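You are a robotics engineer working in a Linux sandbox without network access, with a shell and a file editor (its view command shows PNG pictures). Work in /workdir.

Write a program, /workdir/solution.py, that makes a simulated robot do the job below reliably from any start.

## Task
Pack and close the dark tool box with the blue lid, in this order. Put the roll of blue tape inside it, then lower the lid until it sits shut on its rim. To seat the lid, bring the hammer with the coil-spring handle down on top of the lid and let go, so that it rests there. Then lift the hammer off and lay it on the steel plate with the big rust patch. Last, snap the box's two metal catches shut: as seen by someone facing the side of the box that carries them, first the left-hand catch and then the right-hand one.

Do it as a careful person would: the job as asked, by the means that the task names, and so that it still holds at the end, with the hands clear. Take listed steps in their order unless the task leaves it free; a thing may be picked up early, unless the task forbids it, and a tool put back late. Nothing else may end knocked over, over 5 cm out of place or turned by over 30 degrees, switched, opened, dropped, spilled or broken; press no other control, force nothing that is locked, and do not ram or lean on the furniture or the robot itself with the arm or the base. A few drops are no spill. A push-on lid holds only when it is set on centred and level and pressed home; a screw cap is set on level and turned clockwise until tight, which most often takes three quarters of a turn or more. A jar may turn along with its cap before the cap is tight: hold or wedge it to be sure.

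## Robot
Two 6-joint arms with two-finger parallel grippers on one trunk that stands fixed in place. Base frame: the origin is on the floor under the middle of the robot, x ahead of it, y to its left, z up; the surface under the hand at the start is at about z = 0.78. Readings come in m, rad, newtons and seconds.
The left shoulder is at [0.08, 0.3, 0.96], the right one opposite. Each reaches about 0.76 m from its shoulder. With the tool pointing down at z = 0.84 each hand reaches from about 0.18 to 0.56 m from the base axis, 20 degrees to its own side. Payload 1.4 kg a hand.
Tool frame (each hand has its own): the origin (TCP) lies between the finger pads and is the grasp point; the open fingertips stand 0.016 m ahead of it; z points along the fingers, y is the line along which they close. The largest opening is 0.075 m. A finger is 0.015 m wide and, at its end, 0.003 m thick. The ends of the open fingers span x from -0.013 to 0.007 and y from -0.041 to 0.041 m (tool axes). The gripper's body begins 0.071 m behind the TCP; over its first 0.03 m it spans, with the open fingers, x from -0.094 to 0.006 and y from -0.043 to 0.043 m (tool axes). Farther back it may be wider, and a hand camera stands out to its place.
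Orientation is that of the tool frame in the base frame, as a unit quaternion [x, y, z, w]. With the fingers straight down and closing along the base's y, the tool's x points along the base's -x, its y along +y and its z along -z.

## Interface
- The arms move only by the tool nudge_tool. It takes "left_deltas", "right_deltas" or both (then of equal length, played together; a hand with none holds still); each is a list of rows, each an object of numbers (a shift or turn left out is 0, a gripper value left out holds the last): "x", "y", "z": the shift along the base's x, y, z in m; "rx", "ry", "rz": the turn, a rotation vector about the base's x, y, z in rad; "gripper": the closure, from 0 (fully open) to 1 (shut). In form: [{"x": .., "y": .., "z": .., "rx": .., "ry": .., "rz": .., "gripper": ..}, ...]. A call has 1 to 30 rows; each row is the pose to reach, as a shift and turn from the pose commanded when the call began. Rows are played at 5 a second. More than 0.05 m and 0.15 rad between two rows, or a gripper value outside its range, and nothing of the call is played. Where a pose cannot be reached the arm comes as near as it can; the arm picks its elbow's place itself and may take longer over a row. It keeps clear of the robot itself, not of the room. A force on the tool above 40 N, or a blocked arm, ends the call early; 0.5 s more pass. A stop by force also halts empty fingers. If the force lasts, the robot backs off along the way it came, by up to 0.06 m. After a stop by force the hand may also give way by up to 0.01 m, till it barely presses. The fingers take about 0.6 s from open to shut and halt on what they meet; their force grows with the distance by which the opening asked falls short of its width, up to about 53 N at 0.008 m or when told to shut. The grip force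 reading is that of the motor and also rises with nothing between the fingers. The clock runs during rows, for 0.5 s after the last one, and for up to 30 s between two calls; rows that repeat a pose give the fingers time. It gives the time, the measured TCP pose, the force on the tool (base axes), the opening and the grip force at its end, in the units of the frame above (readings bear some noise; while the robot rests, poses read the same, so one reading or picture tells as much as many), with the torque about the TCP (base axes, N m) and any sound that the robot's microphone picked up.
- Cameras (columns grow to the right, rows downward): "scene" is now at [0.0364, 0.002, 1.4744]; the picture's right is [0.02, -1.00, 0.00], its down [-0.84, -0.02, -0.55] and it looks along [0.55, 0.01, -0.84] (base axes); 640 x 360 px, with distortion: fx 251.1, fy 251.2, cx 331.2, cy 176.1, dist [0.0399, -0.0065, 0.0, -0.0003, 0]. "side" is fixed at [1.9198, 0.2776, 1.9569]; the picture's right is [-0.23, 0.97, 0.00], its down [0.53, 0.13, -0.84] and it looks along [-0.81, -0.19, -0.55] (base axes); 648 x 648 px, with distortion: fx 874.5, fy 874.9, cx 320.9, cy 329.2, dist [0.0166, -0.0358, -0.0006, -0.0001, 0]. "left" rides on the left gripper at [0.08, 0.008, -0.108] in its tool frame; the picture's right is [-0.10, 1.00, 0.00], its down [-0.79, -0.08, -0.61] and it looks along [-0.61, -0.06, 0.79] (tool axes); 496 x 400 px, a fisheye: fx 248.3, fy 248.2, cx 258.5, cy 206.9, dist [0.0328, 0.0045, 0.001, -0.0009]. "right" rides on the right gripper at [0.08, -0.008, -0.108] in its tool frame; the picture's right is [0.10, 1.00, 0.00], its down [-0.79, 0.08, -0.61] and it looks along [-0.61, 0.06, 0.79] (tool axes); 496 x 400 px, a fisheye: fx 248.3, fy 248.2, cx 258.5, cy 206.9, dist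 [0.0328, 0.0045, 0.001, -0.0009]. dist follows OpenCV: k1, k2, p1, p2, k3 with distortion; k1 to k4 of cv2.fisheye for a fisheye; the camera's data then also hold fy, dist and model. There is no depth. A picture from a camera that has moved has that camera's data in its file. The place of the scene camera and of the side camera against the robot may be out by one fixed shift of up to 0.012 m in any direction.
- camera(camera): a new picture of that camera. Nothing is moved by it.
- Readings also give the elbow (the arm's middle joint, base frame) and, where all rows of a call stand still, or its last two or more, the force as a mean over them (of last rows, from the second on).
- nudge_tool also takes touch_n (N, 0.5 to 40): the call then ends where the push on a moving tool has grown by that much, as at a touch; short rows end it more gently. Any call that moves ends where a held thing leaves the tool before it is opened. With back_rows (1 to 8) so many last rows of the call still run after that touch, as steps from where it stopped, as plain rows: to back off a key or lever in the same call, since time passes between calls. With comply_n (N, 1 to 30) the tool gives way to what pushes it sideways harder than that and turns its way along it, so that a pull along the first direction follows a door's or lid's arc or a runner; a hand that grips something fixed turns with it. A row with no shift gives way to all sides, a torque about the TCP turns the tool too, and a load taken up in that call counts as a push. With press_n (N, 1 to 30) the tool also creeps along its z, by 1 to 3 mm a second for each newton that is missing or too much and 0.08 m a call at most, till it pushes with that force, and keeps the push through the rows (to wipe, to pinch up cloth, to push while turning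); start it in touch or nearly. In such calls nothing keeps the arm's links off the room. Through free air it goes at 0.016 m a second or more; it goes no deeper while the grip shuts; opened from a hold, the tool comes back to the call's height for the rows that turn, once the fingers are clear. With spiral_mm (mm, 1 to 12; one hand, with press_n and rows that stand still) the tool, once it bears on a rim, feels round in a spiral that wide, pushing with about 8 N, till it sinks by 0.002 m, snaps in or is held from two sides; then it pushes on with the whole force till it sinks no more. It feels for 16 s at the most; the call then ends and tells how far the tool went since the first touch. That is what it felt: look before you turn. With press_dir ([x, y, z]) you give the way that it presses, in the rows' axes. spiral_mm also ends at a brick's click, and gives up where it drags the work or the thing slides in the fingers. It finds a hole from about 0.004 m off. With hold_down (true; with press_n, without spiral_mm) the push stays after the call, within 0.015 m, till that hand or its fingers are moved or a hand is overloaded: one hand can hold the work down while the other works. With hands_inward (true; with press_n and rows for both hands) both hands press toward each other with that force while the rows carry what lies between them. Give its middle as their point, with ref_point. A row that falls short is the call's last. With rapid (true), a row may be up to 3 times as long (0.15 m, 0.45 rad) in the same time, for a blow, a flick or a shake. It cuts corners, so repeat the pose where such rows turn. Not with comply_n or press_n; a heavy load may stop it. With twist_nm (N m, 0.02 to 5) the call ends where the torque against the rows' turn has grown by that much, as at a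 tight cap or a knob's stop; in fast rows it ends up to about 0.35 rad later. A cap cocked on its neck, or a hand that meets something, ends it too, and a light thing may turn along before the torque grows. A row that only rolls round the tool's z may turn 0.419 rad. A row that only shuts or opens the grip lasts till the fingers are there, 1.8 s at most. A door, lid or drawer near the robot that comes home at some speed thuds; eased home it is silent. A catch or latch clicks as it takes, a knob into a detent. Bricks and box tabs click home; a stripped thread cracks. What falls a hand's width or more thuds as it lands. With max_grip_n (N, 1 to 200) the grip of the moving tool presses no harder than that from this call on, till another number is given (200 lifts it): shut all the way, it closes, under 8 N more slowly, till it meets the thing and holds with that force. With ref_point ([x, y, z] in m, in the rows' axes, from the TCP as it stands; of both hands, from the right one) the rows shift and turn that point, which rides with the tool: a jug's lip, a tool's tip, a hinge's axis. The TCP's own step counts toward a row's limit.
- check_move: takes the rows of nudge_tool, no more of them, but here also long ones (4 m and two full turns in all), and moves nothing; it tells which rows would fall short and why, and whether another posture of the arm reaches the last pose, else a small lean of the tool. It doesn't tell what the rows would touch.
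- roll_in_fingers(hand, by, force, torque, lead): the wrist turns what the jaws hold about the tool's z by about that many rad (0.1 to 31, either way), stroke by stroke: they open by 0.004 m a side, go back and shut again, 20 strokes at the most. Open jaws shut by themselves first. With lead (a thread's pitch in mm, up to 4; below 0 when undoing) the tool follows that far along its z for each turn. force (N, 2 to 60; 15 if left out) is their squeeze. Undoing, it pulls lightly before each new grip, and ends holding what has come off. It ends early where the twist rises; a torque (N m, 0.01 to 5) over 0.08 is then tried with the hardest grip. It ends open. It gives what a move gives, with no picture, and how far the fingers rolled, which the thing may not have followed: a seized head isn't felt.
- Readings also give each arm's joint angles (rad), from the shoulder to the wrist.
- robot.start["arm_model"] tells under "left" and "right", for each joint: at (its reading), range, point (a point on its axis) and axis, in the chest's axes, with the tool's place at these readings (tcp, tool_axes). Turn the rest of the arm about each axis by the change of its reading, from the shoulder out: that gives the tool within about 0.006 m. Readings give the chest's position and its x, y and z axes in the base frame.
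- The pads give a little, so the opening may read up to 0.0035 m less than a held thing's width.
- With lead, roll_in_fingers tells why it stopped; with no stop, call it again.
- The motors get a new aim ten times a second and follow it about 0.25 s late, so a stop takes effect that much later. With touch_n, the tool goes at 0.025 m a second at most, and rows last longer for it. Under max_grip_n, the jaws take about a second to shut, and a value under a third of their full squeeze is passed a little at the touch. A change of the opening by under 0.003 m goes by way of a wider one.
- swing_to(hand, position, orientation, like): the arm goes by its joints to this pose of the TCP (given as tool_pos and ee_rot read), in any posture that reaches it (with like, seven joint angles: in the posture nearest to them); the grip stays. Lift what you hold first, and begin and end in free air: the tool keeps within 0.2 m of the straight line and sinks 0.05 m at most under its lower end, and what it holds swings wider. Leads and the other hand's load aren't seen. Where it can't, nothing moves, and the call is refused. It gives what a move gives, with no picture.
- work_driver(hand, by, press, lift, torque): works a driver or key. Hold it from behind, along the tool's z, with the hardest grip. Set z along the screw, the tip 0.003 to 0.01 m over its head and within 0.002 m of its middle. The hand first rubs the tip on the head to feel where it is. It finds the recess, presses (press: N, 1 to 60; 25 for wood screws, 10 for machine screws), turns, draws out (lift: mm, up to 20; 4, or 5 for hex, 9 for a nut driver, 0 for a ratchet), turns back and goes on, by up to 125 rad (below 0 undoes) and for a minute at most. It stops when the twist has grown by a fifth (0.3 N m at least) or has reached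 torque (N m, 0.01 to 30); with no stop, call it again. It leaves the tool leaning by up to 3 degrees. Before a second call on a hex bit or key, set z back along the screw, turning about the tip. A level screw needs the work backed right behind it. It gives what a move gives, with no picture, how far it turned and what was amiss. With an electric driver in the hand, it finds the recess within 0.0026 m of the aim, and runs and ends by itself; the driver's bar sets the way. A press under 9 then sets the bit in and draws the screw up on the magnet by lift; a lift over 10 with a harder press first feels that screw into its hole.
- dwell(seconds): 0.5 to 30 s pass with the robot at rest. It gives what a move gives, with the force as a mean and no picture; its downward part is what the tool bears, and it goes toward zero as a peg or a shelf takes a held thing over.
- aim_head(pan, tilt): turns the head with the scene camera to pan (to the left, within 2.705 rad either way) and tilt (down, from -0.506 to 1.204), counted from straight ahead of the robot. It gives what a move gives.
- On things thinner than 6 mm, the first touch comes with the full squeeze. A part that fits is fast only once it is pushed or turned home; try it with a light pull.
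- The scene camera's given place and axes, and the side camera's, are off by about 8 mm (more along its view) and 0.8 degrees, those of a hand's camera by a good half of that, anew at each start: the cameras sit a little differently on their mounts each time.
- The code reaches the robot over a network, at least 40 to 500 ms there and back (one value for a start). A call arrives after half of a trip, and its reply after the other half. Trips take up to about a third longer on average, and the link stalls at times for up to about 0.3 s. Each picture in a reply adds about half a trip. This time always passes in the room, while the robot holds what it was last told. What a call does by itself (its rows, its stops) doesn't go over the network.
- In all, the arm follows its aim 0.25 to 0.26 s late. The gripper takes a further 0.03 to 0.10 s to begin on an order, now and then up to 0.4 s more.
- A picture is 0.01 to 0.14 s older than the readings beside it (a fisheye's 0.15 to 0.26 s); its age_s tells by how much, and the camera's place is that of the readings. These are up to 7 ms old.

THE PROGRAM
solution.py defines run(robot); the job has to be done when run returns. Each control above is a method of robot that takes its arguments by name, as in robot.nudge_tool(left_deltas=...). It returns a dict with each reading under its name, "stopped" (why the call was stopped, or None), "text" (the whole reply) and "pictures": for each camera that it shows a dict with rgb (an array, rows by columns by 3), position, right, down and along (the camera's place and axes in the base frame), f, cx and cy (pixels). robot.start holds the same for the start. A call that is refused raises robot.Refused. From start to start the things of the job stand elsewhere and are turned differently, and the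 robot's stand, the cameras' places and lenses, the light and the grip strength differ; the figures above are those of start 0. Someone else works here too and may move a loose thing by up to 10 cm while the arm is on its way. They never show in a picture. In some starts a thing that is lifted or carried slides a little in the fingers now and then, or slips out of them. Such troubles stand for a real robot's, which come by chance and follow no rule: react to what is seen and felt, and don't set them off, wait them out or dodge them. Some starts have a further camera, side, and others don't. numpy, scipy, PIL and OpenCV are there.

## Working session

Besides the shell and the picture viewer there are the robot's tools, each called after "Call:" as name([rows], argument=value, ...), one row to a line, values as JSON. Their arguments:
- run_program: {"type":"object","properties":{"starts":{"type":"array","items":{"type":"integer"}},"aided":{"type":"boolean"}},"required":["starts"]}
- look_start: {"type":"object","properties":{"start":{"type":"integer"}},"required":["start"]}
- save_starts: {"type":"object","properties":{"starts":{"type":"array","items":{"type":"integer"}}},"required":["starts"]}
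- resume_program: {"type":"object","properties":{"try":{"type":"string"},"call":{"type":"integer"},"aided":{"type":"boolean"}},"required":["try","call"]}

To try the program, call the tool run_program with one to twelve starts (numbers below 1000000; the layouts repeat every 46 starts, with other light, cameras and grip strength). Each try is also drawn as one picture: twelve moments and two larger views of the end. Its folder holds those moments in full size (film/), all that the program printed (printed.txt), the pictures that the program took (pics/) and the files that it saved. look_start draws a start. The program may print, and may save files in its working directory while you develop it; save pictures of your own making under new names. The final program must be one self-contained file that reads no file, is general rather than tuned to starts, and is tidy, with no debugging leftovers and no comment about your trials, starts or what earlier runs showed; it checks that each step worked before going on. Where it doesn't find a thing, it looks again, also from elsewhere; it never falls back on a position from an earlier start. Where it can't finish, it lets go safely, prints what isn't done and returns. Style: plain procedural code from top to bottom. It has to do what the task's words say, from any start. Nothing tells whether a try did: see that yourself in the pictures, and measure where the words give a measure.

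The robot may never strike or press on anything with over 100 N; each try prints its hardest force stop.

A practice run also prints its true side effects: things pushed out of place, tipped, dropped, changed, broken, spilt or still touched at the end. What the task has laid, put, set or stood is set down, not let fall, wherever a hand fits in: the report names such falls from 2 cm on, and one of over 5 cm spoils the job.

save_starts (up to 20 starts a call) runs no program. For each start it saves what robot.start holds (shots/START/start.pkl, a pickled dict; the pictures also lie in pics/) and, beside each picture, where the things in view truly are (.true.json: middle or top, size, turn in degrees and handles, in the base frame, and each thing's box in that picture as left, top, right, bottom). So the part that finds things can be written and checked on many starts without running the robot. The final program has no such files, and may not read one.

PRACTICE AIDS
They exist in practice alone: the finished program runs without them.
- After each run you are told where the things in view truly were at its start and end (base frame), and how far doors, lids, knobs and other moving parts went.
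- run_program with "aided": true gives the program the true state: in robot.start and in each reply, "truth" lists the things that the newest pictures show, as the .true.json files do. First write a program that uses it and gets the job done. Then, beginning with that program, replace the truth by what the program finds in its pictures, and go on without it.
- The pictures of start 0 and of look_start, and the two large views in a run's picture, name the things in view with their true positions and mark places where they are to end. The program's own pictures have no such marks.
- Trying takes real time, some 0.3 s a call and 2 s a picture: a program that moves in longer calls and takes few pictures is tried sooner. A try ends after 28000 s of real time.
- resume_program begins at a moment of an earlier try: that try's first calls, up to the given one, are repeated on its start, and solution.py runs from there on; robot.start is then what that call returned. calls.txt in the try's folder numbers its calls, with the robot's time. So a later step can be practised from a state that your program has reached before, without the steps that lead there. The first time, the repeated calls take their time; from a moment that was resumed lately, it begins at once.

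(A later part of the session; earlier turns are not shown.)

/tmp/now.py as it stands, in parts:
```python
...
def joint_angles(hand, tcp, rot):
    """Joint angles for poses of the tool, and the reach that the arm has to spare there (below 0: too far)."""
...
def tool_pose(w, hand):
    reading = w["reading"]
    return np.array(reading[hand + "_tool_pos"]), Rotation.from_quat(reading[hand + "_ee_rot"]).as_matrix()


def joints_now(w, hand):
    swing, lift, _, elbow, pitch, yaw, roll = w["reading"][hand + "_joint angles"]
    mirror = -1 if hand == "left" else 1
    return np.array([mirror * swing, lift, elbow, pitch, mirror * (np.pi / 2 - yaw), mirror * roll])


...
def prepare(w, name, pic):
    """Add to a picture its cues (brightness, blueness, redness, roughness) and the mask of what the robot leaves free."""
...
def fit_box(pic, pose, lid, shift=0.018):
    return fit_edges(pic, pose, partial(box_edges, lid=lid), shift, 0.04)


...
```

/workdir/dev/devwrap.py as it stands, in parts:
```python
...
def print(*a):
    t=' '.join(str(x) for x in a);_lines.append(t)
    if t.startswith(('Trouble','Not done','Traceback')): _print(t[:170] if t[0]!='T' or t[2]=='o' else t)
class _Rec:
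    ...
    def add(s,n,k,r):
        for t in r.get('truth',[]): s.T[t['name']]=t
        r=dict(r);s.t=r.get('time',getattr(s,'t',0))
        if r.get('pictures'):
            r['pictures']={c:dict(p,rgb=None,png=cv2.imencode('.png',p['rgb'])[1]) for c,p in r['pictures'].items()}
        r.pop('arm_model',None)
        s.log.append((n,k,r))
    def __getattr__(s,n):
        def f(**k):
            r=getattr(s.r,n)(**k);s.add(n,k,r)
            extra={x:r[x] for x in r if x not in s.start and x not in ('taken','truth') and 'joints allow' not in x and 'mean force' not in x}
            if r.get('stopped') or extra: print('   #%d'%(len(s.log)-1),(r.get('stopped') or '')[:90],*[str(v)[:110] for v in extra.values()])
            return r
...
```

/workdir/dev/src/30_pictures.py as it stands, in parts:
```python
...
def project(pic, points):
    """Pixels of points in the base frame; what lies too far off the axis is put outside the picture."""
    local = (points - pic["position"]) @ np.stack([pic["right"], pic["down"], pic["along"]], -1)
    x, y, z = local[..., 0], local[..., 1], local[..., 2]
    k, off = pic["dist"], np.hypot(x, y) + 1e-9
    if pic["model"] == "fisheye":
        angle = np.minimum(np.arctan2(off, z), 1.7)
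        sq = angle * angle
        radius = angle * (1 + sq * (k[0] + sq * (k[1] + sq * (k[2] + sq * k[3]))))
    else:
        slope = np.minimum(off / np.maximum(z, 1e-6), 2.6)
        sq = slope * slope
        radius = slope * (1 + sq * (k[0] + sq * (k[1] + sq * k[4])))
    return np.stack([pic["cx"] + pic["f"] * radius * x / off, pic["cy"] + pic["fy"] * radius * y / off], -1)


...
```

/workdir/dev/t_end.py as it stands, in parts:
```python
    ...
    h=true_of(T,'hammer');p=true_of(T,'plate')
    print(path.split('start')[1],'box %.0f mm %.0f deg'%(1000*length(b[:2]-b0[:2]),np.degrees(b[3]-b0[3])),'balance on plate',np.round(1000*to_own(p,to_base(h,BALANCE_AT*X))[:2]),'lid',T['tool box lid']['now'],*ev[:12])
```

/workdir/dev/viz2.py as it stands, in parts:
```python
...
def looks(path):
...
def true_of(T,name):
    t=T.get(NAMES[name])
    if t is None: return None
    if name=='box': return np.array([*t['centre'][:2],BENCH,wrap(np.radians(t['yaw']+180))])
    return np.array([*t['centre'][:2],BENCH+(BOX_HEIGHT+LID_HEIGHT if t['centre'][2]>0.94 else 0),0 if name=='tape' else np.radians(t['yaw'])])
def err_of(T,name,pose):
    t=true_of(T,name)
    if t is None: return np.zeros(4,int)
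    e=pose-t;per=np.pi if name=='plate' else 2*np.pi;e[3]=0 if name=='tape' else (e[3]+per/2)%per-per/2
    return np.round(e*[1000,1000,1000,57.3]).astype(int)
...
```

```bash
cd /workdir && sed -n '/Done: shut/,/Done: rest/p' runs/015_start181/dev.txt | cut -c1-180 | grep -v "find_box"; echo ======; sed -n '/Done: shut/,/Done: rest/p' runs/015_start30/dev.txt | cut -c1-180| grep -v "find_box"; cat dev/showlog.py
```

```text
Done: shut the lid
   #58 t120 find hammer [0.8, 0.53, 0.7, 0.53] err [-23 -38   0  -6] 
   plan_seating 6s 2.00 left hold [ 0.025 -0.004  0.018] [ 0.456  0.496 -0.739] place [-0.102  0.046  0.177  4.266]
   plan_seating 2s 1.02 right hold [0.028 0.    0.017] [ 0.47  -0.065 -0.88 ] place [-0.141 -0.044  0.177  1.101]
   plan_seating 2s 1.02 right hold [0.028 0.    0.017] [ 0.47  -0.079 -0.879] place [-0.141 -0.044  0.177  1.1  ]
   plan_seating 2s 0.28 right hold [0.044 0.    0.017] [-0.566 -0.066 -0.822] place [-0.026 -0.055  0.177  3.099]
   plan_seating 2s 0.28 right hold [0.042 0.    0.017] [-0.564 -0.07  -0.822] place [-0.026 -0.058  0.177  3.093]
   plan_relay 13s 0.53 left hold [ 0.035 -0.001  0.018] [ 0.177  0.216 -0.96 ] place [-0.246  0.219  0.     4.042]
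   #61 t151 sight left hammer [0.87, 0.87] err [ 9 -4 12 -6] 
   #63 t154 sight left hammer 0.008 [0.06, 0.06] FAILED 
   #64 stopped in row 1 (left hand): the force on the tool passed its limit at 40 N (the readings 1, the hardest at 40 N the force on the tool passed its limit at 40 N (the reading
Trouble, trying to rest the hammer on the lid: the left hand was stopped: stopped in row 1 (left hand): the force on the tool passed its limit at 40 N (the readings are from after 
   #65  1, the hardest at 40 N
   #66  1, the hardest at 40 N
   #68 t162 find hammer [0.82, 0.54, 0.74] err [-15   7   0  -6] 
   plan_seating 7s 1.87 left hold [ 0.033 -0.004  0.019] [ 0.026  0.482 -0.876] place [-0.057  0.052  0.177  3.552]
   plan_seating 2s 0.97 right hold [0.031 0.    0.017] [ 0.47  -0.086 -0.879] place [-0.141 -0.045  0.177  1.1  ]
   plan_seating 2s 0.97 right hold [0.03  0.001 0.017] [ 0.47  -0.101 -0.877] place [-0.141 -0.041  0.177  1.104]
   plan_seating 2s 0.32 right hold [0.044 0.    0.016] [-0.588 -0.054 -0.807] place [-0.024 -0.049  0.177  3.13 ]
   plan_seating 2s 0.28 right hold [0.042 0.    0.016] [-0.568 -0.062 -0.821] place [-0.026 -0.06   0.177  3.085]
   plan_relay 12s 0.41 left hold [ 0.032 -0.001  0.018] [ 0.349  0.217 -0.912] place [-0.253  0.22   0.     4.167]
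   #69  1, the hardest at 40 N
   #70  1, the hardest at 40 N
   #71 t196 sight left hammer [0.96, 0.98] err [  5 -15   2  -4] 
   #72  1, the hardest at 40 N
   #73 t198 sight left hammer 0.008 [0.83, 0.85] err [ 18 -32  13  -1] 
   #74  row 2 (row 2: the arm can't take that pose from this posture; short by 0.005 m and 0.017 rad) 1, the hardest at 40 N
   #75 stopped in row 1 (left hand): the force on the tool passed its limit at 40 N (the readings row 1 (row 1: the arm can't take that pose from this posture; short by 0.004 m and
   #76  2, the hardest at 40 N
   #77 stopped in row 2 (left hand): the force on the tool passed its limit at 40 N (the readings 3, the hardest at 40 N the force on the tool passed its limit at 40 N (the reading
Trouble, trying to rest the hammer on the lid: the left hand was stopped: stopped in row 2 (left hand): the force on the tool passed its limit at 40 N (the readings are from after 
   #78  3, the hardest at 40 N
   #81  3, the hardest at 40 N
   #82 t216 find hammer [0.79, 0.53, 0.3, 0.68, 0.54, 0.51] err [-23 -37   0  -4] 
   plan_seating 5s 2.26 left hold [ 0.029 -0.003  0.019] [ 0.244  0.444 -0.862] place [-0.096  0.046  0.177  4.042]
   plan_seating 1s 0.95 right hold [0.031 0.001 0.017] [ 0.465 -0.103 -0.879] place [-0.141 -0.045  0.177  1.104]
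   plan_seating 1s 1.00 right hold [0.029 0.    0.017] [ 0.469 -0.059 -0.881] place [-0.147 -0.029  0.177  0.968]
   plan_seating 1s 0.28 right hold [0.042 0.    0.016] [-0.562 -0.06  -0.825] place [-0.026 -0.058  0.177  3.096]
   plan_seating 1s 0.28 right hold [0.042 0.    0.017] [-0.564 -0.071 -0.822] place [-0.026 -0.059  0.177  3.087]
   plan_relay 9s 0.49 left hold [ 0.034 -0.001  0.018] [ 0.194  0.179 -0.965] place [-0.246  0.219  0.     4.041]
   #83  3, the hardest at 40 N
   #84  3, the hardest at 40 N
   #85 t240 sight left hammer [0.89, 0.89] err [ 7 -7  8 -5] 
   #86  3, the hardest at 40 N
   #87 t243 sight left hammer 0.008 [0.8, 0.8] err [36 -7 13 -3] 
   #88 stopped in row 3 (left hand): the force on the tool passed its limit at 40 N (the readings row 2 (row 2: the arm can't take that pose from this posture; short by 0.012 m and
   #89 stopped in row 1 (left hand): the force on the tool passed its limit at 40 N (the readings 5, the hardest at 40 N the force on the tool passed its limit at 40 N (the reading
Trouble, trying to rest the hammer on the lid: the left hand was stopped: stopped in row 1 (left hand): the force on the tool passed its limit at 40 N (the readings are from after 
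   #90  5, the hardest at 40 N
   #91  5, the hardest at 40 N
   #93 t252 find hammer [0.85, 0.49, 0.24] err [-23 -34   0  -4] 
   plan_seating 5s 2.01 left hold [ 0.03  -0.003  0.019] [ 0.293  0.407 -0.865] place [-0.105  0.046  0.177  4.29 ]
   plan_seating 1s 1.00 right hold [0.029 0.    0.017] [ 0.47  -0.045 -0.882] place [-0.146 -0.029  0.177  0.979]
   plan_seating 1s 0.95 right hold [0.032 0.001 0.017] [ 0.469 -0.111 -0.876] place [-0.141 -0.04   0.177  1.097]
   plan_seating 1s 0.28 right hold [0.042 0.    0.017] [-0.555 -0.087 -0.827] place [-0.026 -0.059  0.177  3.078]
   plan_seating 1s 0.28 right hold [0.042 0.    0.016] [-0.563 -0.052 -0.825] place [-0.026 -0.055  0.177  3.105]
   plan_relay 8s 0.49 left hold [ 0.034 -0.001  0.018] [ 0.192  0.178 -0.965] place [-0.245  0.219  0.     4.04 ]
   #94  5, the hardest at 40 N
   #95  5, the hardest at 40 N
   #96 t277 sight left hammer [0.89, 0.89] err [ 7 -9  4 -4] 
   #97  5, the hardest at 40 N
   #98 t279 sight left hammer 0.008 [0.87, 0.84] err [ 32 -13  12  -4] 
   #99 stopped in row 3 (left hand): the force on the tool passed its limit at 40 N (the readings row 2 (row 2: the arm can't take that pose from this posture; short by 0.01 m and 
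   #100  6, the hardest at 40 N
   #101 stopped in row 2 (left hand): the force on the tool passed its limit at 40 N (the readings 7, the hardest at 40 N the force on the tool passed its limit at 40 N (the readin
Trouble, trying to rest the hammer on the lid: the left hand was stopped: stopped in row 2 (left hand): the force on the tool passed its limit at 40 N (the readings are from after 
   #102  7, the hardest at 40 N
   #104 t288 find hammer [0.81, 0.5, 0.27] err [-18 -36   0  -5] 
   plan_seating 5s 2.00 left hold [ 0.024 -0.004  0.018] [ 0.455  0.493 -0.742] place [-0.102  0.046  0.177  4.267]
   plan_seating 1s 0.98 right hold [0.03  0.    0.017] [ 0.47  -0.072 -0.88 ] place [-0.146 -0.03   0.177  0.983]
   plan_seating 1s 0.94 right hold [0.031 0.001 0.017] [ 0.468 -0.098 -0.878] place [-0.141 -0.043  0.177  1.101]
   plan_seating 1s 0.28 right hold [0.043 0.    0.017] [-0.56  -0.075 -0.825] place [-0.026 -0.059  0.177  3.087]
   plan_seating 1s 0.28 right hold [0.043 0.    0.017] [-0.56  -0.07  -0.826] place [-0.026 -0.056  0.177  3.108]
   plan_relay 9s 0.46 left hold [ 0.034 -0.001  0.018] [ 0.194  0.156 -0.969] place [-0.25   0.219  0.     4.115]
   #105  7, the hardest at 40 N
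   #106  7, the hardest at 40 N
   #107 t312 sight left hammer [0.88, 0.89] err [ 5 -8  5 -4] 
   #108  7, the hardest at 40 N
   #109 t314 sight left hammer 0.008 [0.88] err [ 9 -8 10 -3] 
   #110  7, the hardest at 40 N
   #111  7, the hardest at 40 N
   #112  7, the hardest at 40 N
   #113  7, the hardest at 40 N
   #114  7, the hardest at 40 N
   #114 t322 touch 3 calls 2 moved [ -1.  -1. -18.] z 0.8044 above -3
   #115  7, the hardest at 40 N
   #116  7, the hardest at 40 N
   #117  7, the hardest at 40 N
   #117 t326 shut left 0.0087
   #118  7, the hardest at 40 N
   #119  7, the hardest at 40 N
   #120  7, the hardest at 40 N
   #121 t334 sight left box 0.01 [0.71] err [ -3 -18   4  -1] lid 0.00
   #122  7, the hardest at 40 N
   #123  7, the hardest at 40 N
   #124  7, the hardest at 40 N
   #125  7, the hardest at 40 N
   #126  7, the hardest at 40 N
   #126 t343 touch 7 calls 3 moved [  2.  -2. -30.] z 0.8007 above -1
   #127  7, the hardest at 40 N
   #128  7, the hardest at 40 N
   #129  7, the hardest at 40 N
   #130  7, the hardest at 40 N
   #132 t351 find hammer [1.0, 0.52, 1.0] err [-23 -13   4  -1] 
   plan_seating 5s 0.27 right hold [0.041 0.    0.016] [-0.57  -0.031 -0.821] place [-0.026 -0.055  0.177  3.114]
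   #133  7, the hardest at 40 N
   #134  7, the hardest at 40 N
   #135 t368 sight right hammer [0.97] err [-19   6  18   1] 
   #136  7, the hardest at 40 N
   #137 t369 sight right hammer 0.008 [0.79, 0.8] err [-12  16  13   3] 
   #138  7, the hardest at 40 N
   #139  7, the hardest at 40 N
   #140  7, the hardest at 40 N
   #141  7, the hardest at 40 N
   #142  7, the hardest at 40 N
   #143  7, the hardest at 40 N
   #143 t380 touch 3 calls 3 moved [  2.   2. -19.] z 0.8064 above -3
   #144  7, the hardest at 40 N
   #145  7, the hardest at 40 N
   #146  7, the hardest at 40 N
   #146 t383 shut right 0.0082
   #147  7, the hardest at 40 N
   #148  7, the hardest at 40 N
   #149  7, the hardest at 40 N
   #150 t391 sight right box 0.01 [0.77, 0.78] err [ 5  4 11  1] lid 0.00
   #151  7, the hardest at 40 N
   #152  7, the hardest at 40 N
   #153  7, the hardest at 40 N
   #154  7, the hardest at 40 N
   #155  7, the hardest at 40 N
   #155 t400 touch 7 calls 3 moved [  0.  -0. -25.] z 0.9840 above -1
   #156  7, the hardest at 40 N
   #157  7, the hardest at 40 N
   #158  7, the hardest at 40 N
   #159  7, the hardest at 40 N
   #161 t408 find hammer [0.57, 1.0, 1.0] err [-31   1  11  -1] 
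Done: rest the hammer on the lid
======
Done: shut the lid
   #54 t109 find hammer [1.0, 0.56] err [-7 -3  0 -2] 
   plan_seating 7s 1.18 left hold [0.051 0.001 0.016] [-0.69  -0.11  -0.716] place [-0.027  0.053  0.177  3.082]
   plan_seating 2s 1.19 right hold [0.022 0.    0.017] [ 0.473 -0.061 -0.879] place [-0.141 -0.044  0.177  1.102]
   plan_seating 2s 1.10 right hold [0.031 0.002 0.018] [ 0.455 -0.256 -0.853] place [-0.102 -0.045  0.177  2.015]
   plan_seating 2s 0.33 right hold [0.044 0.001 0.017] [-0.555 -0.105 -0.825] place [-0.026 -0.059  0.177  3.089]
   plan_seating 2s 0.35 right hold [0.044 0.001 0.017] [-0.549 -0.124 -0.827] place [-0.026 -0.057  0.177  3.096]
   plan_relay 13s 0.47 left hold [0.036 0.001 0.018] [-0.072 -0.107 -0.992] place [-0.191  0.241  0.     3.796]
   #57 t145 sight left hammer [0.91] err [14 -5 10  0] 
   #59 t147 sight left hammer 0.008 [0.86] err [21 -7  9  0] 
   #62 stopped in row 4 (left hand): the force on the tool passed its limit at 40 N (the readings 1, the hardest at 40 N the force on the tool passed its limit at 40 N (the reading
   #63  1, the hardest at 40 N
   #64  1, the hardest at 40 N
Trouble, trying to rest the hammer on the lid: the left hand was stopped: stopped in row 4 (left hand): the force on the tool passed its limit at 40 N (the readings are from after 
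   #65  1, the hardest at 40 N
   #67 t159 find hammer [1.0, 0.56, 1.0] err [-3 -3  0  2] 
   plan_seating 7s 1.41 left hold [0.043 0.001 0.017] [-0.592 -0.178 -0.786] place [-0.098 -0.044  0.177  2.223]
   plan_seating 2s 1.19 right hold [0.021 0.    0.017] [ 0.471 -0.088 -0.878] place [-0.141 -0.044  0.177  1.104]
   plan_seating 2s 1.00 right hold [0.029 0.001 0.017] [ 0.466 -0.119 -0.877] place [-0.141 -0.042  0.177  1.103]
   plan_seating 2s 0.34 right hold [0.044 0.001 0.017] [-0.558 -0.109 -0.823] place [-0.026 -0.058  0.177  3.092]
   plan_seating 2s 0.35 right hold [0.043 0.001 0.017] [-0.556 -0.123 -0.822] place [-0.025 -0.058  0.177  3.095]
   plan_relay 13s 0.48 left hold [0.037 0.001 0.018] [-0.105 -0.113 -0.988] place [-0.189  0.241  0.     3.788]
   #68  1, the hardest at 40 N
   #69  1, the hardest at 40 N
   #70 t192 sight left hammer [0.93] err [15 -4 12  1] 
   #71  1, the hardest at 40 N
   #72 t194 sight left hammer 0.008 [0.89] err [21 -5  9  1] 
   #73  1, the hardest at 40 N
   #74  1, the hardest at 40 N
   #75  1, the hardest at 40 N
   #75 t200 touch 3 calls 2 moved [ -5.   1. -27.] z 0.8012 above -5
   #76  1, the hardest at 40 N
   #77  1, the hardest at 40 N
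   #78  1, the hardest at 40 N
   #78 t204 shut left 0.0086
   #79  1, the hardest at 40 N
   #80  1, the hardest at 40 N
   #81  1, the hardest at 40 N
   #82 t214 sight left box 0.01 [0.62] err [ 6 -3  0  1] lid 0.00
   #83  1, the hardest at 40 N
   #84  1, the hardest at 40 N
   #85  1, the hardest at 40 N
   #86  1, the hardest at 40 N
   #87  1, the hardest at 40 N
   #87 t223 touch 7 calls 3 moved [  5.  -2. -29.] z 0.7975 above -0
   #88  1, the hardest at 40 N
   #89  1, the hardest at 40 N
   #90  1, the hardest at 40 N
   #91  1, the hardest at 40 N
   #93 t230 find hammer [1.0, 0.56, 1.0] err [-14  -1   0   0] 
   plan_seating 6s 0.31 right hold [0.043 0.001 0.017] [-0.547 -0.119 -0.829] place [-0.026 -0.058  0.177  3.089]
   #94  1, the hardest at 40 N
   #95  1, the hardest at 40 N
   #96 t252 sight right hammer [0.96] err [-16   1   8  -2] 
   #97  1, the hardest at 40 N
   #98 t254 sight right hammer 0.008 [0.75, 0.75] err [ 0  5  1 -3] 
   #99  1, the hardest at 40 N
   #100  1, the hardest at 40 N
   #101  1, the hardest at 40 N
   #101 t260 touch 3 calls 2 moved [  2.   0. -16.] z 0.8041 above 6
   #102  1, the hardest at 40 N
   #103  1, the hardest at 40 N
   #104  1, the hardest at 40 N
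   #104 t264 shut right 0.0086
   #105  1, the hardest at 40 N
   #106  1, the hardest at 40 N
   #107  1, the hardest at 40 N
   #108 t272 sight right box 0.01 [0.91] err [ 6 -4  1 -1] lid 0.00
   #109  1, the hardest at 40 N
   #110  1, the hardest at 40 N
   #111  1, the hardest at 40 N
   #112  1, the hardest at 40 N
   #113  1, the hardest at 40 N
   #113 t280 touch 7 calls 2 moved [  5.   2. -21.] z 0.9796 above 4
   #114  1, the hardest at 40 N
   #115  1, the hardest at 40 N
   #116  1, the hardest at 40 N
   #117  1, the hardest at 40 N
   #119 t288 find hammer [0.68, 1.0, 1.0] err [-17   9   1   1] 
Done: rest the hammer on the lid
import sys,pickle,numpy as np
np.set_printoptions(precision=3,suppress=True,linewidth=200)
log=pickle.load(open(sys.argv[1]+'/log.pkl','rb'));h=sys.argv[2];a,b=int(sys.argv[3]),int(sys.argv[4])
for i,(n,k,r) in enumerate(log):
    if not a<=i<=b: continue
    if 'left_tool_pos' not in r: print(i,n,k);continue
    d=k.get(h+'_deltas');last=None if not d else {x:round(v,3) for x,v in d[-1].items() if abs(v)>5e-4 or x=='gripper'}
    print(i,n[:5],r['time'],d and len(d),last,{x:v for x,v in k.items() if 'deltas' not in x and x!='press_dir'},'->',r[h+'_tool_pos'],'F',r[h+'_contact_force'],'w',r[h+'_width'],r[h+'_finger_force'],(r.get('stopped') or '')[:70],r.get('heard',''))
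```

```bash
cd /workdir && sed -i "s/and 'mean force' not in x}/and 'mean force' not in x and 'the hardest at' not in str(r[x])}/" dev/devwrap.py && cat > dev/t_q.py <<'EOF'
"t_q.py run hand from to: joints, spare reach and force per call"
import sys; sys.path.insert(0,'/workdir/dev')
from viz2 import *
log=pickle.load(open('/workdir/runs/'+sys.argv[1]+'/log.pkl','rb'));h=sys.argv[2]
for i in range(int(sys.argv[3]),int(sys.argv[4])+1):
    n,k,r=log[i]
    if h+'_deltas' not in k: continue
    w={'reading':r};tcp,R=tool_pose(w,h);q=joints_now(w,h);qq,sp=joint_angles(h,tcp,R);d=k[h+'_deltas'][-1]
    print(i,len(k[h+'_deltas']),np.round([d.get(x,0)*1000 for x in 'xyz']),'tcp',np.round(tcp*1000),'q',np.round(q,2),'sp %.0f'%(sp*1000),'F',r[h+'_contact_force'],'STOP' if r['stopped'] else '',*[v[:6]+v[-28:] for x,v in r.items() if isinstance(v,str) and "can't take" in v and x!='text'])
EOF
python3 dev/t_q.py 015_start31 right 99 108; echo; python3 dev/t_q.py 015_start181 left 59 89;echo; python3 dev/t_q.py 015_start30 left 56 65; python3 - <<'EOF'
import pickle
log=pickle.load(open('/workdir/runs/015_start31/log.pkl','rb'))
print(log[104][2]['stopped']); print([k for k in log[104][2] if k not in log[0][2]])
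EOF
```

```text
99 1 [0 0 0] tcp [ 212. -516. 1016.] q [-0.95 -0.26  1.92  1.04 -0.01  0.  ] sp 172 F [0.2, -1.0, 0.4] 
100 20 [331. 541.  27.] tcp [ 544.   24. 1050.] q [ 0.61  0.71  0.78  0.84 -0.23  0.61] sp 19 F [1.5, 0.8, 1.7] 
102 5 [  5.  38. -15.] tcp [ 550.   48. 1053.] q [ 0.64  0.93  0.36  1.04 -0.23  0.62] sp 1 F [-6.4, -5.0, -1.5]  row 4 rt by 0.011 m and 0.017 rad)
103 4 [ -1.  14. -18.] tcp [ 552.   50. 1054.] q [ 0.64  0.93  0.36  1.03 -0.24  0.62] sp 1 F [-14.5, -10.1, -3.5]  row 2 rt by 0.008 m and 0.017 rad)
104 4 [ -3.  12. -19.] tcp [ 548.   46. 1014.] q [ 0.64  0.94  0.46  1.01 -0.25  0.62] sp 3 F [10.5, 6.6, 3.0] STOP row 2 rt by 0.008 m and 0.017 rad)
105 1 [0 0 0] tcp [ 548.   46. 1023.] q [ 0.64  0.92  0.47  1.   -0.25  0.62] sp 4 F [7.3, 4.8, 3.1] 
106 4 [ 2. 16. 32.] tcp [ 544.   45. 1020.] q [ 0.65  0.96  0.39  1.07 -0.25  0.62] sp 2 F [-25.7, -19.5, -13.9]  row 2 rt by 0.008 m and 0.017 rad)
107 4 [ 6. 17. 35.] tcp [ 543.   44. 1016.] q [ 0.65  0.94  0.44  1.05 -0.25  0.62] sp 3 F [7.6, 5.5, 5.1] STOP row 2 rt by 0.015 m and 0.017 rad)
108 21 [-328. -561.    5.] tcp [ 214. -514. 1024.] q [-0.95 -0.26  1.89  1.07  0.    0.  ] sp 166 F [3.9, -3.2, 3.5] 

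59 1 [0 0 0] tcp [ 215.  518. 1020.] q [ 0.95 -0.25  1.9   1.05  0.01 -0.  ] sp 167 F [1.5, 1.2, 2.1] 
60 17 [ 372. -436. -137.] tcp [586.  83. 890.] q [-0.26  0.88  1.02  0.85 -0.17 -1.66] sp 39 F [-11.3, 2.5, -1.1] 
62 5 [ 32.  33. -35.] tcp [623. 111. 856.] q [-0.2   1.32  0.3   1.24 -0.18 -1.61] sp 0 F [-5.0, 0.3, 1.9] 
64 1 [0 0 0] tcp [602. 112. 833.] q [-0.2   1.26  0.48  1.21 -0.2  -1.61] sp 4 F [-1.4, 0.7, -1.3] STOP
65 18 [-387.  406.  186.] tcp [ 220.  519. 1026.] q [ 0.95 -0.24  1.87  1.06 -0.02  0.  ] sp 162 F [1.4, 0.7, 1.5] 
69 1 [0 0 0] tcp [ 219.  517. 1024.] q [ 0.95 -0.24  1.88  1.06 -0.02  0.  ] sp 164 F [1.1, 2.0, 2.1] 
70 24 [ 377. -388. -141.] tcp [596. 132. 885.] q [-0.28  0.83  1.08  0.81 -0.33  1.46] sp 45 F [1.5, -0.3, 0.6] 
72 5 [ 21. -25. -40.] tcp [617. 107. 845.] q [-0.31  1.15  0.61  1.03 -0.32  1.39] sp 9 F [-14.7, 5.2, -2.0] 
74 4 [ 14. -17. -12.] tcp [621. 103. 843.] q [-0.32  1.27  0.39  1.14 -0.31  1.37] sp 1 F [-23.3, 8.1, -1.9]  row 2 rt by 0.005 m and 0.017 rad)
75 3 [ 10. -13. -10.] tcp [618. 105. 830.] q [-0.32  1.25  0.48  1.1  -0.3   1.38] sp 4 F [-3.2, 0.4, -1.4] STOP row 1 rt by 0.004 m and 0.017 rad)
76 1 [0 0 0] tcp [610. 108. 813.] q [-0.32  1.27  0.48  1.11 -0.3   1.38] sp 4 F [-7.1, 2.2, -4.8] 
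77 7 [ 21. -18.  83.] tcp [606. 109. 811.] q [-0.32  1.26  0.5   1.12 -0.3   1.38] sp 4 F [11.2, -2.3, -1.0] STOP
78 24 [-391.  409.  208.] tcp [ 216.  515. 1023.] q [ 0.94 -0.25  1.89  1.06  0.01  0.  ] sp 165 F [2.6, 3.7, 3.7] 
83 1 [0 0 0] tcp [ 215.  515. 1022.] q [ 0.94 -0.25  1.89  1.06  0.01  0.  ] sp 166 F [0.6, 1.4, 2.5] 
84 17 [ 366. -431. -139.] tcp [582.  87. 888.] q [-0.26  0.88  1.04  0.88 -0.17 -1.73] sp 41 F [-12.8, 4.3, -1.1] 
86 5 [ 29.  27. -38.] tcp [614. 110. 854.] q [-0.2   1.21  0.52  1.15 -0.18 -1.66] sp 5 F [-10.9, 1.9, -0.8] 
88 4 [ 26.   4. -22.] tcp [612. 111. 847.] q [-0.2   1.25  0.47  1.19 -0.2  -1.66] sp 3 F [-15.2, 3.7, -1.3] STOP row 2 rt by 0.012 m and 0.017 rad)
89 1 [0 0 0] tcp [598. 113. 819.] q [-0.2   1.28  0.5   1.21 -0.2  -1.66] sp 4 F [10.3, -3.1, -1.4] STOP

56 23 [ 358. -218. -140.] tcp [578. 299. 887.] q [-0.07  0.79  1.12  0.98 -0.05  1.52] sp 49 F [-9.4, 1.2, -0.9] 
58 4 [ 20.  -3. -34.] tcp [594. 296. 849.] q [-0.07  1.04  0.78  1.17 -0.06  1.52] sp 18 F [-13.0, 1.3, -2.1] 
60 4 [ 10.  -3. -20.] tcp [612. 294. 835.] q [-0.07  1.23  0.48  1.29 -0.06  1.5 ] sp 3 F [-12.5, 1.6, -0.5] 
61 3 [-8. -0. -7.] tcp [602. 292. 804.] q [-0.08  1.27  0.51  1.28 -0.07  1.48] sp 5 F [6.0, 0.9, -2.2] 
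62 4 [ 2.  2. 25.] tcp [622. 291. 824.] q [-0.08  1.23  0.52  1.21 -0.06  1.48] sp 5 F [10.9, -0.4, -0.6] STOP
63 1 [0 0 0] tcp [617. 292. 824.] q [-0.08  1.23  0.52  1.23 -0.06  1.48] sp 5 F [13.6, -1.4, -0.1] 
64 6 [-12.   2.  68.] tcp [607. 292. 902.] q [-0.08  0.96  0.74  1.18 -0.06  1.49] sp 16 F [11.2, -0.2, 3.2] 
65 22 [-392.  224.  119.] tcp [ 216.  516. 1020.] q [ 0.94 -0.24  1.89  1.06  0.    0.01] sp 166 F [2.1, 1.5, 2.6] 
stopped in row 3 (right hand): the force on the tool passed its limit at 40 N (the readings are from after the stop); the commanded pose is now the measured one
['right hand out of reach, approached as far as the arm can', "right joints allow a turn about the tool's z of", 'stops so far', 'stopped in row 3 (right hand)']
```

```bash
cd /workdir && cat runs/015_start32/dev.txt | cut -c1-170 | grep -v "find_box\|plan_seating" | head -64
```

```text
   #6 t12 sight left box [0.88, 0.89] err [ -2 -10   1   0] lid 1.83
Done: find the tool box
   #15 t25 find tape [0.67, 0.18, 0.65, 0.18, 0.67, 0.18, 0.25, 0.16] err [-27  -4   0   0] 
   plan_tape 2s 0.47 right hold [ 0.047 -0.003  0.017] [ 0.019  0.249 -0.968] place [-0.038  0.016  0.004 -1.497]
   #19 t39 sight right tape [1.0, 1.0] err [ 1 13  5  0] 
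   #22 t43 sight right tape 0.008 [1.0] err [ 3 13  2  0] 
   #27 t53 touch 3 calls 4 moved [  5.   3. -17.] z 0.8042 above 5
   #30 t56 shut right 0.0157
   #34 t65 sight right box 0.01 [0.94] err [-11   1   5   1] lid 1.83
   #39 t76 touch 7 calls 3 moved [ 10.   5. -23.] z 0.8081 above 2
   #43 t81 sight right box [0.94] err [-8 -1  4 -1] lid 1.83
   #44 t81 sight right tape [1.0] err [ 3  0 12  0] 
Done: put the tape in the box
   plan_lid 1s 0.14 [-0.045  0.564 -0.219  0.     0.048]
   #50 t98 sight right box [0.65] err [-1  3  1  0] lid 1.83
   #54 t107 shut right 0.022
   #57  thud
   #59  row 1 (row 1: the arm can't take that pose from this posture; short by 0.0 m and 0.07 rad)
Done: shut the lid
   #65 t130 find hammer [1.0, 0.55] err [-45  -9   0   1] 
   #68 t151 sight left hammer [0.88, 0.9] err [-5  1  5 -2] 
   #70 t153 sight left hammer 0.008 [0.96] err [-5  2  2 -2] 
   #73 t160 touch 3 calls 2 moved [  3.  -0. -21.] z 0.7994 above 1
   #76 t163 shut left 0.0084
   #80 t172 sight left box 0.01 [0.77] err [0 1 9 0] lid 0.00
   #84 t180 touch 7 calls 2 moved [  3.  -4. -28.] z 0.9843 above 1
   #90 t189 find hammer [0.67, 0.69, 0.69] err [-44  16   9  -2] 
Done: rest the hammer on the lid
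   #92 t189 find hammer [0.67, 0.7, 0.69] err [-44   7   9  -2] 
   #93 t189 find plate [0.95] err [-45  17   0   9] 
   plan_laying 2s 0.17 right hold [ 0.035 -0.001  0.018] [ 0.055  0.111 -0.992] place [0.019 0.016 0.008 3.848]
   #96 t214 sight right hammer [0.89, 0.91] err [ 0  6 -1 -3] 
   #98 t216 sight right hammer 0.008 [0.87] err [-5  6  3 -3] 
   #103 t226 touch 3 calls 2 moved [  0.   1. -18.] z 0.9805 above 3
   #106 t229 shut right 0.0086
   #110 t238 sight right plate 0.01 [0.98, 1.0] FAILED 
   #115 t247 touch 7 calls 3 moved [  4.  -0. -23.] z 0.8059 above 0
   #123 t264 find hammer [0.69, 0.55, 0.57, 0.75, 0.56, 0.59] err [-139  172    0  -75] 
   #125 t272 find plate [0.93, 0.96] err [-38  17   0   2] 
Trouble, trying to lay the hammer on the plate: the hammer doesn't lie well on the plate
   #131 t287 find hammer [0.68, 0.54, 0.37, 0.74, 0.57, 0.38, 0.64, 0.55, 0.34] err [-139  172    0  -75] 
   #133 t294 find plate [0.93, 0.96] err [-40  15   0   2] 
   plan_laying 2s 2.67 right hold [ 0.071 -0.004  0.019] [-0.086  0.505 -0.859] place [0.017 0.019 0.008 3.976]
   #141 t318 find hammer [0.67, 0.55, 0.39, 0.69, 0.54, 0.36, 0.64, 0.53, 0.36, 0.7, 0.53, 0.34] err [215 757   0 109] 
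   plan_relay 9s 1.00 left hold [0.03  0.004 0.018] [ 0.454 -0.452 -0.768] place [-0.236  0.191  0.     0.896]
   #144 t342 sight left hammer [0.46] err [204 749  -2 107] 
   #146 t345 sight left hammer 0.008 [0.59] err [209 756 -15 106] 
   #151 t354 touch 3 calls 2 moved [ 0.  0. -0.] z 0.8101 above 27
Trouble, trying to lay the hammer on the plate: the fingers didn't get down beside the hammer
   #162 t377 find hammer [0.73, 0.55, 0.24, 0.71, 0.56, 0.24, 0.64, 0.55, 0.24] err [-136  175    0  -75] 
   #164 t383 find plate [0.94, 0.97] err [-38  17   0   2] 
   plan_laying 1s 2.71 right hold [ 0.071 -0.004  0.019] [-0.088  0.51  -0.855] place [0.017 0.019 0.008 3.975]
   #168 t392 find hammer [0.66, 0.54, 0.37, 0.76, 0.57, 0.38] err [-139  172    0  -75] 
   plan_relay 8s 2.87 left hold [ 0.032 -0.002  0.018] [ 0.306  0.295 -0.905] place [-0.258 -0.026  0.     4.716]
   #171 t417 sight right hammer [0.15, 0.16] FAILED 
Trouble, trying to lay the hammer on the plate: the hammer isn't where it was
   #179 t441 find hammer [0.68, 0.53, 0.36, 0.75, 0.56, 0.37, 0.64, 0.55, 0.36] err [-139  172    0  -75] 
   #181 t448 find plate [0.96, 0.97] err [-40  15   0   2] 
   plan_laying 1s 2.20 right hold [ 0.071 -0.004  0.019] [-0.092  0.496 -0.863] place [0.017 0.019 0.008 3.948]
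   #189 t475 find hammer [0.67, 0.56, 0.39, 0.69, 0.53, 0.37, 0.66, 0.54, 0.37, 0.64, 0.49, 0.32] err [-136  172    0  -75] 
   plan_relay 11s 2.90 left hold [ 0.032 -0.002  0.018] [ 0.274  0.284 -0.919] place [-0.261 -0.027  0.     4.721]
   #193 t508 sight right hammer [0.13, 0.15] FAILED 
Trouble, trying to lay the hammer on the plate: the hammer isn't where it was
   #203 t541 find hammer [0.67, 0.54, 0.37, 0.7, 0.56, 0.37, 0.65, 0.55, 0.36, 0.63, 0.54, 0.3] err [-136  172    0  -75] 
```

View /workdir/runs/015_start32/film.png

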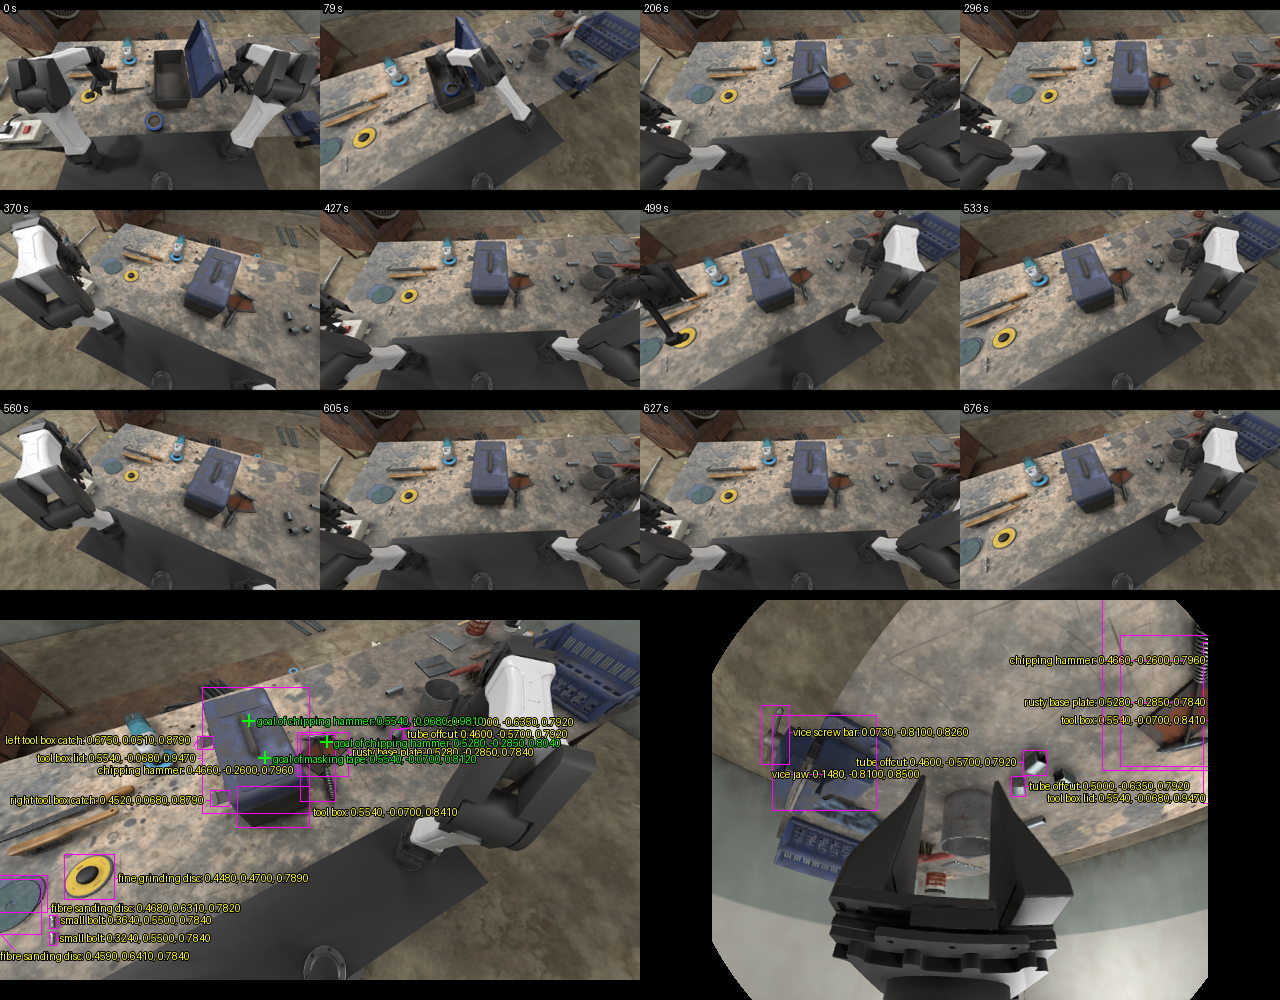

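```bash
cd /workdir && grep -n "find_box" runs/015_start32/dev.txt | cut -c1-120 | head -14; python3 dev/t_q.py 015_start32 right 16 27; cat dev/t_clear.py | head -20; cat dev/viz2.py
```

```text
1:   #1 t0 find_box [0.91] err [10 24  0  1] lid 1.83
2:   #4 t7 find_box [0.92] err [10 25  0  1] lid 1.83
5:   #8 t16 find_box [0.93] err [2 5 0 1] lid 1.83
17:   #47 t90 find_box [0.91] err [1 4 0 0] lid 1.83
23:   #63 t130 find_box [0.84] err [-9  7  0  1] lid 0.00
25:   #64 t130 find_box [0.84] err [-10   7   0   1] lid 0.00
34:   #89 t189 find_box [0.83] err [-9  7  0  1] lid 0.00
37:   #91 t189 find_box [0.83] err [-9  6  0  1] lid 0.00
47:   #120 t255 find_box [0.84] err [-9  7  0  1] lid 0.00
51:   #126 t272 find_box [0.83] err [-10   3   0   1] lid 0.00
55:   #134 t294 find_box [0.84] err [-10   6   0   1] lid 0.00
67:   #157 t363 find_box [0.84] err [-9  8  0  1] lid 0.00
71:   #165 t383 find_box [0.84] err [-9  7  0  1] lid 0.00
81:   #174 t426 find_box [0.85] err [-9  7  0  1] lid 0.00
16 1 [0 0 0] tcp [ 216. -519. 1019.] q [-0.95 -0.24  1.89  1.05  0.   -0.  ] sp 167 F [0.7, -1.4, 1.5] 
18 26 [  52.  550. -137.] tcp [268.  31. 888.] q [ 1.01  0.32  1.83  0.63  0.12 -0.46] sp 154 F [-1.4, -2.1, 1.5] 
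20 5 [ 28.  17. -41.] tcp [283.  48. 848.] q [ 1.    0.55  1.63  0.71  0.14 -0.5 ] sp 120 F [-5.6, -2.7, 1.3] 
21 3 [13.  0. -1.] tcp [292.  52. 847.] q [ 0.98  0.56  1.62  0.7   0.14 -0.5 ] sp 118 F [-9.2, -5.4, 1.9] 
23 4 [  7.  -3. -25.] tcp [298.  48. 822.] q [ 0.97  0.64  1.61  0.67  0.13 -0.52] sp 116 F [-6.5, -2.2, 2.2] 
24 8 [0 0 0] tcp [301.  50. 815.] q [ 0.97  0.65  1.61  0.65  0.13 -0.52] sp 116 F [-4.8, 0.8, 3.6] 
25 5 [0 0 0] tcp [302.  50. 810.] q [ 0.97  0.66  1.61  0.63  0.12 -0.52] sp 117 F [-4.5, 0.4, 3.3] 
26 5 [0 0 0] tcp [303.  51. 805.] q [ 0.97  0.67  1.62  0.61  0.12 -0.52] sp 118 F [-3.4, 1.3, 3.9] 
27 5 [0 0 0] tcp [303.  51. 804.] q [ 0.97  0.68  1.62  0.61  0.12 -0.52] sp 118 F [-3.9, 0.6, 4.5] 
import sys; sys.path.insert(0,'/workdir/dev')
from viz2 import *
log=pickle.load(open('/workdir/runs/'+sys.argv[1]+'/log.pkl','rb'));a,b=int(sys.argv[2]),int(sys.argv[3]);T={}
for i,(n,k,r) in enumerate(log):
    for t in r.get('truth',[]): T[t['name']]=t
    if a<=i<=b and 'left_deltas' in k:
        box=true_of(T,'box');w={'reading':r,'box':box,'open catches':[]};tcp,R=tool_pose(w,'left');own=turn(2,-box[3])@R
        c,rad=arm_balls('left',joints_now(w,'left'),tool_balls(0));f=distance_to(box_blocks(w,0),c)-rad;f[[0,1,8,9]]=9;j=f.argmin()
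        cs=[to_own(box,tcp+R@[-0.094,s*0.043,-0.071])-CATCH_PIVOTS['left'] for s in (-1,1)]
        print(i,r['time'],'heading %.0f dip %.0f'%(np.degrees(np.arctan2(own[1,2],own[0,2])),-np.degrees(np.arcsin(own[2,2]))),'ball',j,'%.0f'%(f[j]*1000),'corners',*[np.round(x*1000).astype(int) for x in cs],'Tq',r['left_wrist_torque'])
import sys; sys.path.insert(0,'/workdir/dev')
from lib import *
loadsrc(globals());exec(open('/workdir/dev/viz.py').read())
np.set_printoptions(precision=2,suppress=True,linewidth=250)
NAMES={'tape':'masking tape','hammer':'chipping hammer','plate':'rusty base plate','box':'tool box'}
def looks(path):
    "yield (index, doing, w, raw picture, truth) for each look of a logged run"
    log=pickle.load(open(path+'/log.pkl','rb'));notes={i:(d,s) for i,d,s in pickle.load(open(path+'/notes.pkl','rb'))};T={};reading=None
    for i,(n,k,r) in enumerate(log):
        if 'left_tool_pos' in r: reading=r
        for t in r.get('truth',[]): T[t['name']]=t
        if i in notes:
            d,s=notes[i];w=dict(s,reading=reading);p=dict(r['pictures'][k['camera']]);p['rgb']=cv2.imdecode(p['png'],1);p['name']=k['camera']
            yield i,d,w,p,dict(T)
def true_of(T,name):
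    t=T.get(NAMES[name])
    if t is None: return None
    if name=='box': return np.array([*t['centre'][:2],BENCH,wrap(np.radians(t['yaw']+180))])
    return np.array([*t['centre'][:2],BENCH+(BOX_HEIGHT+LID_HEIGHT if t['centre'][2]>0.94 else 0),0 if name=='tape' else np.radians(t['yaw'])])
def err_of(T,name,pose):
    t=true_of(T,name)
    if t is None: return np.zeros(4,int)
    e=pose-t;per=np.pi if name=='plate' else 2*np.pi;e[3]=0 if name=='tape' else (e[3]+per/2)%per-per/2
    return np.round(e*[1000,1000,1000,57.3]).astype(int)
_fe=fit_edges;last={}
def fit_edges(pic,pose,edges_of,*a,**k):
    r=_fe(pic,pose,edges_of,*a,**k);last.update(pic=pic,pose=pose,edges_of=edges_of,r=r);return r
def replay(w,p,name,*a):
    global look
    look=lambda w,n:prepare(w,n,p)
    try: return sight(dict(w),p["name"],name,*a)
    except Unfinished: return None
if __name__=='__main__':
    ims=[];want=sys.argv[1].split(',')
    for path in sys.argv[2:]:
        for i,d,w,p,T in looks(path):
            if d and d[0]=='sight' and (d[1] in want or str(i) in want):
                replay(w,p,d[1]);r=last['r']
                ims.append(label(draw_fit(last['pic'],last['pose'],r[2],last['edges_of'],1.0),'%s #%d %.2f %s'%(path.split('/')[-1],i,r[1],err_of(T,d[1],r[0]))))
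    cv2.imwrite('/workdir/dev/m0.png',tile(ims,4))
```

```bash
cd /workdir && cat > dev/t_head.py <<'EOF'
"t_head.py rundirs: head-camera errors with and without taking over the box fit's camera change"
import sys; sys.path.insert(0,'/workdir/dev')
from viz2 import *
def shifted(pic,pose,change,T,name):
    "where a true point is seen, by the nominal camera, if the camera is changed as fitted"
    t=true_of(T,name)
    R=Rotation.from_rotvec(change[4:]).as_matrix()
    return dict(pic,position=pic['position']+change[2]*Z,right=R@pic['right'],down=R@pic['down'],along=R@pic['along'])
for path in sys.argv[1:]:
    out=[];ch=None;seen=set()
    for i,d,w,p,T in looks(path):
        if p['name']!='scene' or not d: continue
        pic=prepare(w,'scene',p)
        if d[0]=='find_box' and w['box'] is not None:
            key=('box',w['lid']>0,tuple(w['drift']))
            if key in seen or np.all(w['drift']==0): continue
            t=true_of(T,'box');lid=np.radians(T['tool box lid']['now'])
            pose,sc,ch=fit_box(pic,w['box'] if w['lid']==0 else t,lid);seen.add(key);out.append('box%s %.2f cam %s'%(err_of(T,'box',pose)[:2],sc,np.round(ch[[2,4,5,6]]*[1000,57.3,57.3,57.3],1)))
        elif d[0]=='find' and ch is not None and d[1] not in seen:
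            seen.add(d[1]);f=globals()['spot_'+d[1]];t=true_of(T,d[1])
            a=f(pic,t[:3],0.07);b=f(shifted(pic,None,ch,T,d[1]),t[:3],0.07)
            out.append('%s%s>%s'%(d[1][0],err_of(T,d[1],a[0])[:2],err_of(T,d[1],b[0])[:2]))
    print(path[5:8]+path.split('start')[1],' '.join(out).replace('  ',' '),flush=True)
EOF
python3 dev/t_head.py runs/015_start{32,181,31,25,167} runs/014_start{13,12,14}
```

```text
01532 box[4 3] 0.92 cam [16.1 0. -1.5 -0.1] t[-25 -4]>[-1 -4] box[2 5] 0.88 cam [15.5 0. -1.6 -0. ] h[-43 -4]>[-4 1] p[-38 19]>[1 9]
015181 box[-3 -6] 0.93 cam [ 2.6 0.5 -0.4 0.1] t[-16 -16]>[ -7 -10] box[-10 -8] 0.81 cam [ 0.1 -0.1 -0.2 0.1] h[-15  7]>[-12  6] p[-12 -8]>[ -8 -10]
01531 box[ 6 -13] 0.96 cam [-2.8 0.3 0.4 0.1] t[ 8 -22]>[ 2 -16] box[ -5 -14] 0.91 cam [-5.3 0.4 0.7 0.2] h[ 4 -14]>[ -8 -11] p[ 6 -22]>[-9 -8]
01525 box[ 4 -5] 0.93 cam [ 3.  0.4 -0.6 0. ] t[-10 -13]>[ 2 -7] box[ 1 -6] 0.88 cam [ 5.7 0.2 -0.4 0. ] h[ -9 -12]>[ 0 -2] p[-13 -1]>[-5 -3]
015167 box[8 4] 0.87 cam [-3.1 0.1 0.4 -0. ] t[ 8 -1]>[ 2 -1] box[6 3] 0.94 cam [-3.3 -0.1 0.4 0.2] h[5 0]>[-3 3] p[9 2]>[5 3]
01413 box[-1 2] 0.94 cam [ 0.7 -0.1 -0.2 0. ] t[-7 2]>[-4 2] box[-7 4] 0.84 cam [ 2.4 -0.  0. -0.1] h[-7 7]>[-2 1] p[-17 11]>[-14  8]
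01412 box[3 1] 0.95 cam [-3.1 -0.  0.2 0. ] t[5 5]>[-1 2] box[2 3] 0.85 cam [-1.1 0.1 0.1 -0.1] h[11 3]>[8 4] p[-4 4]>[-8 8]
01414 box[11 0] 0.92 cam [ 8.8 0.4 -0.7 0. ] t[ -7 -10]>[ 8 -4] box[ 3 -1] 0.85 cam [ 7.4 -0. -0.4 0. ] h[-15 -7]>[-5 -5] p[-14  1]>[-2 -5]
```

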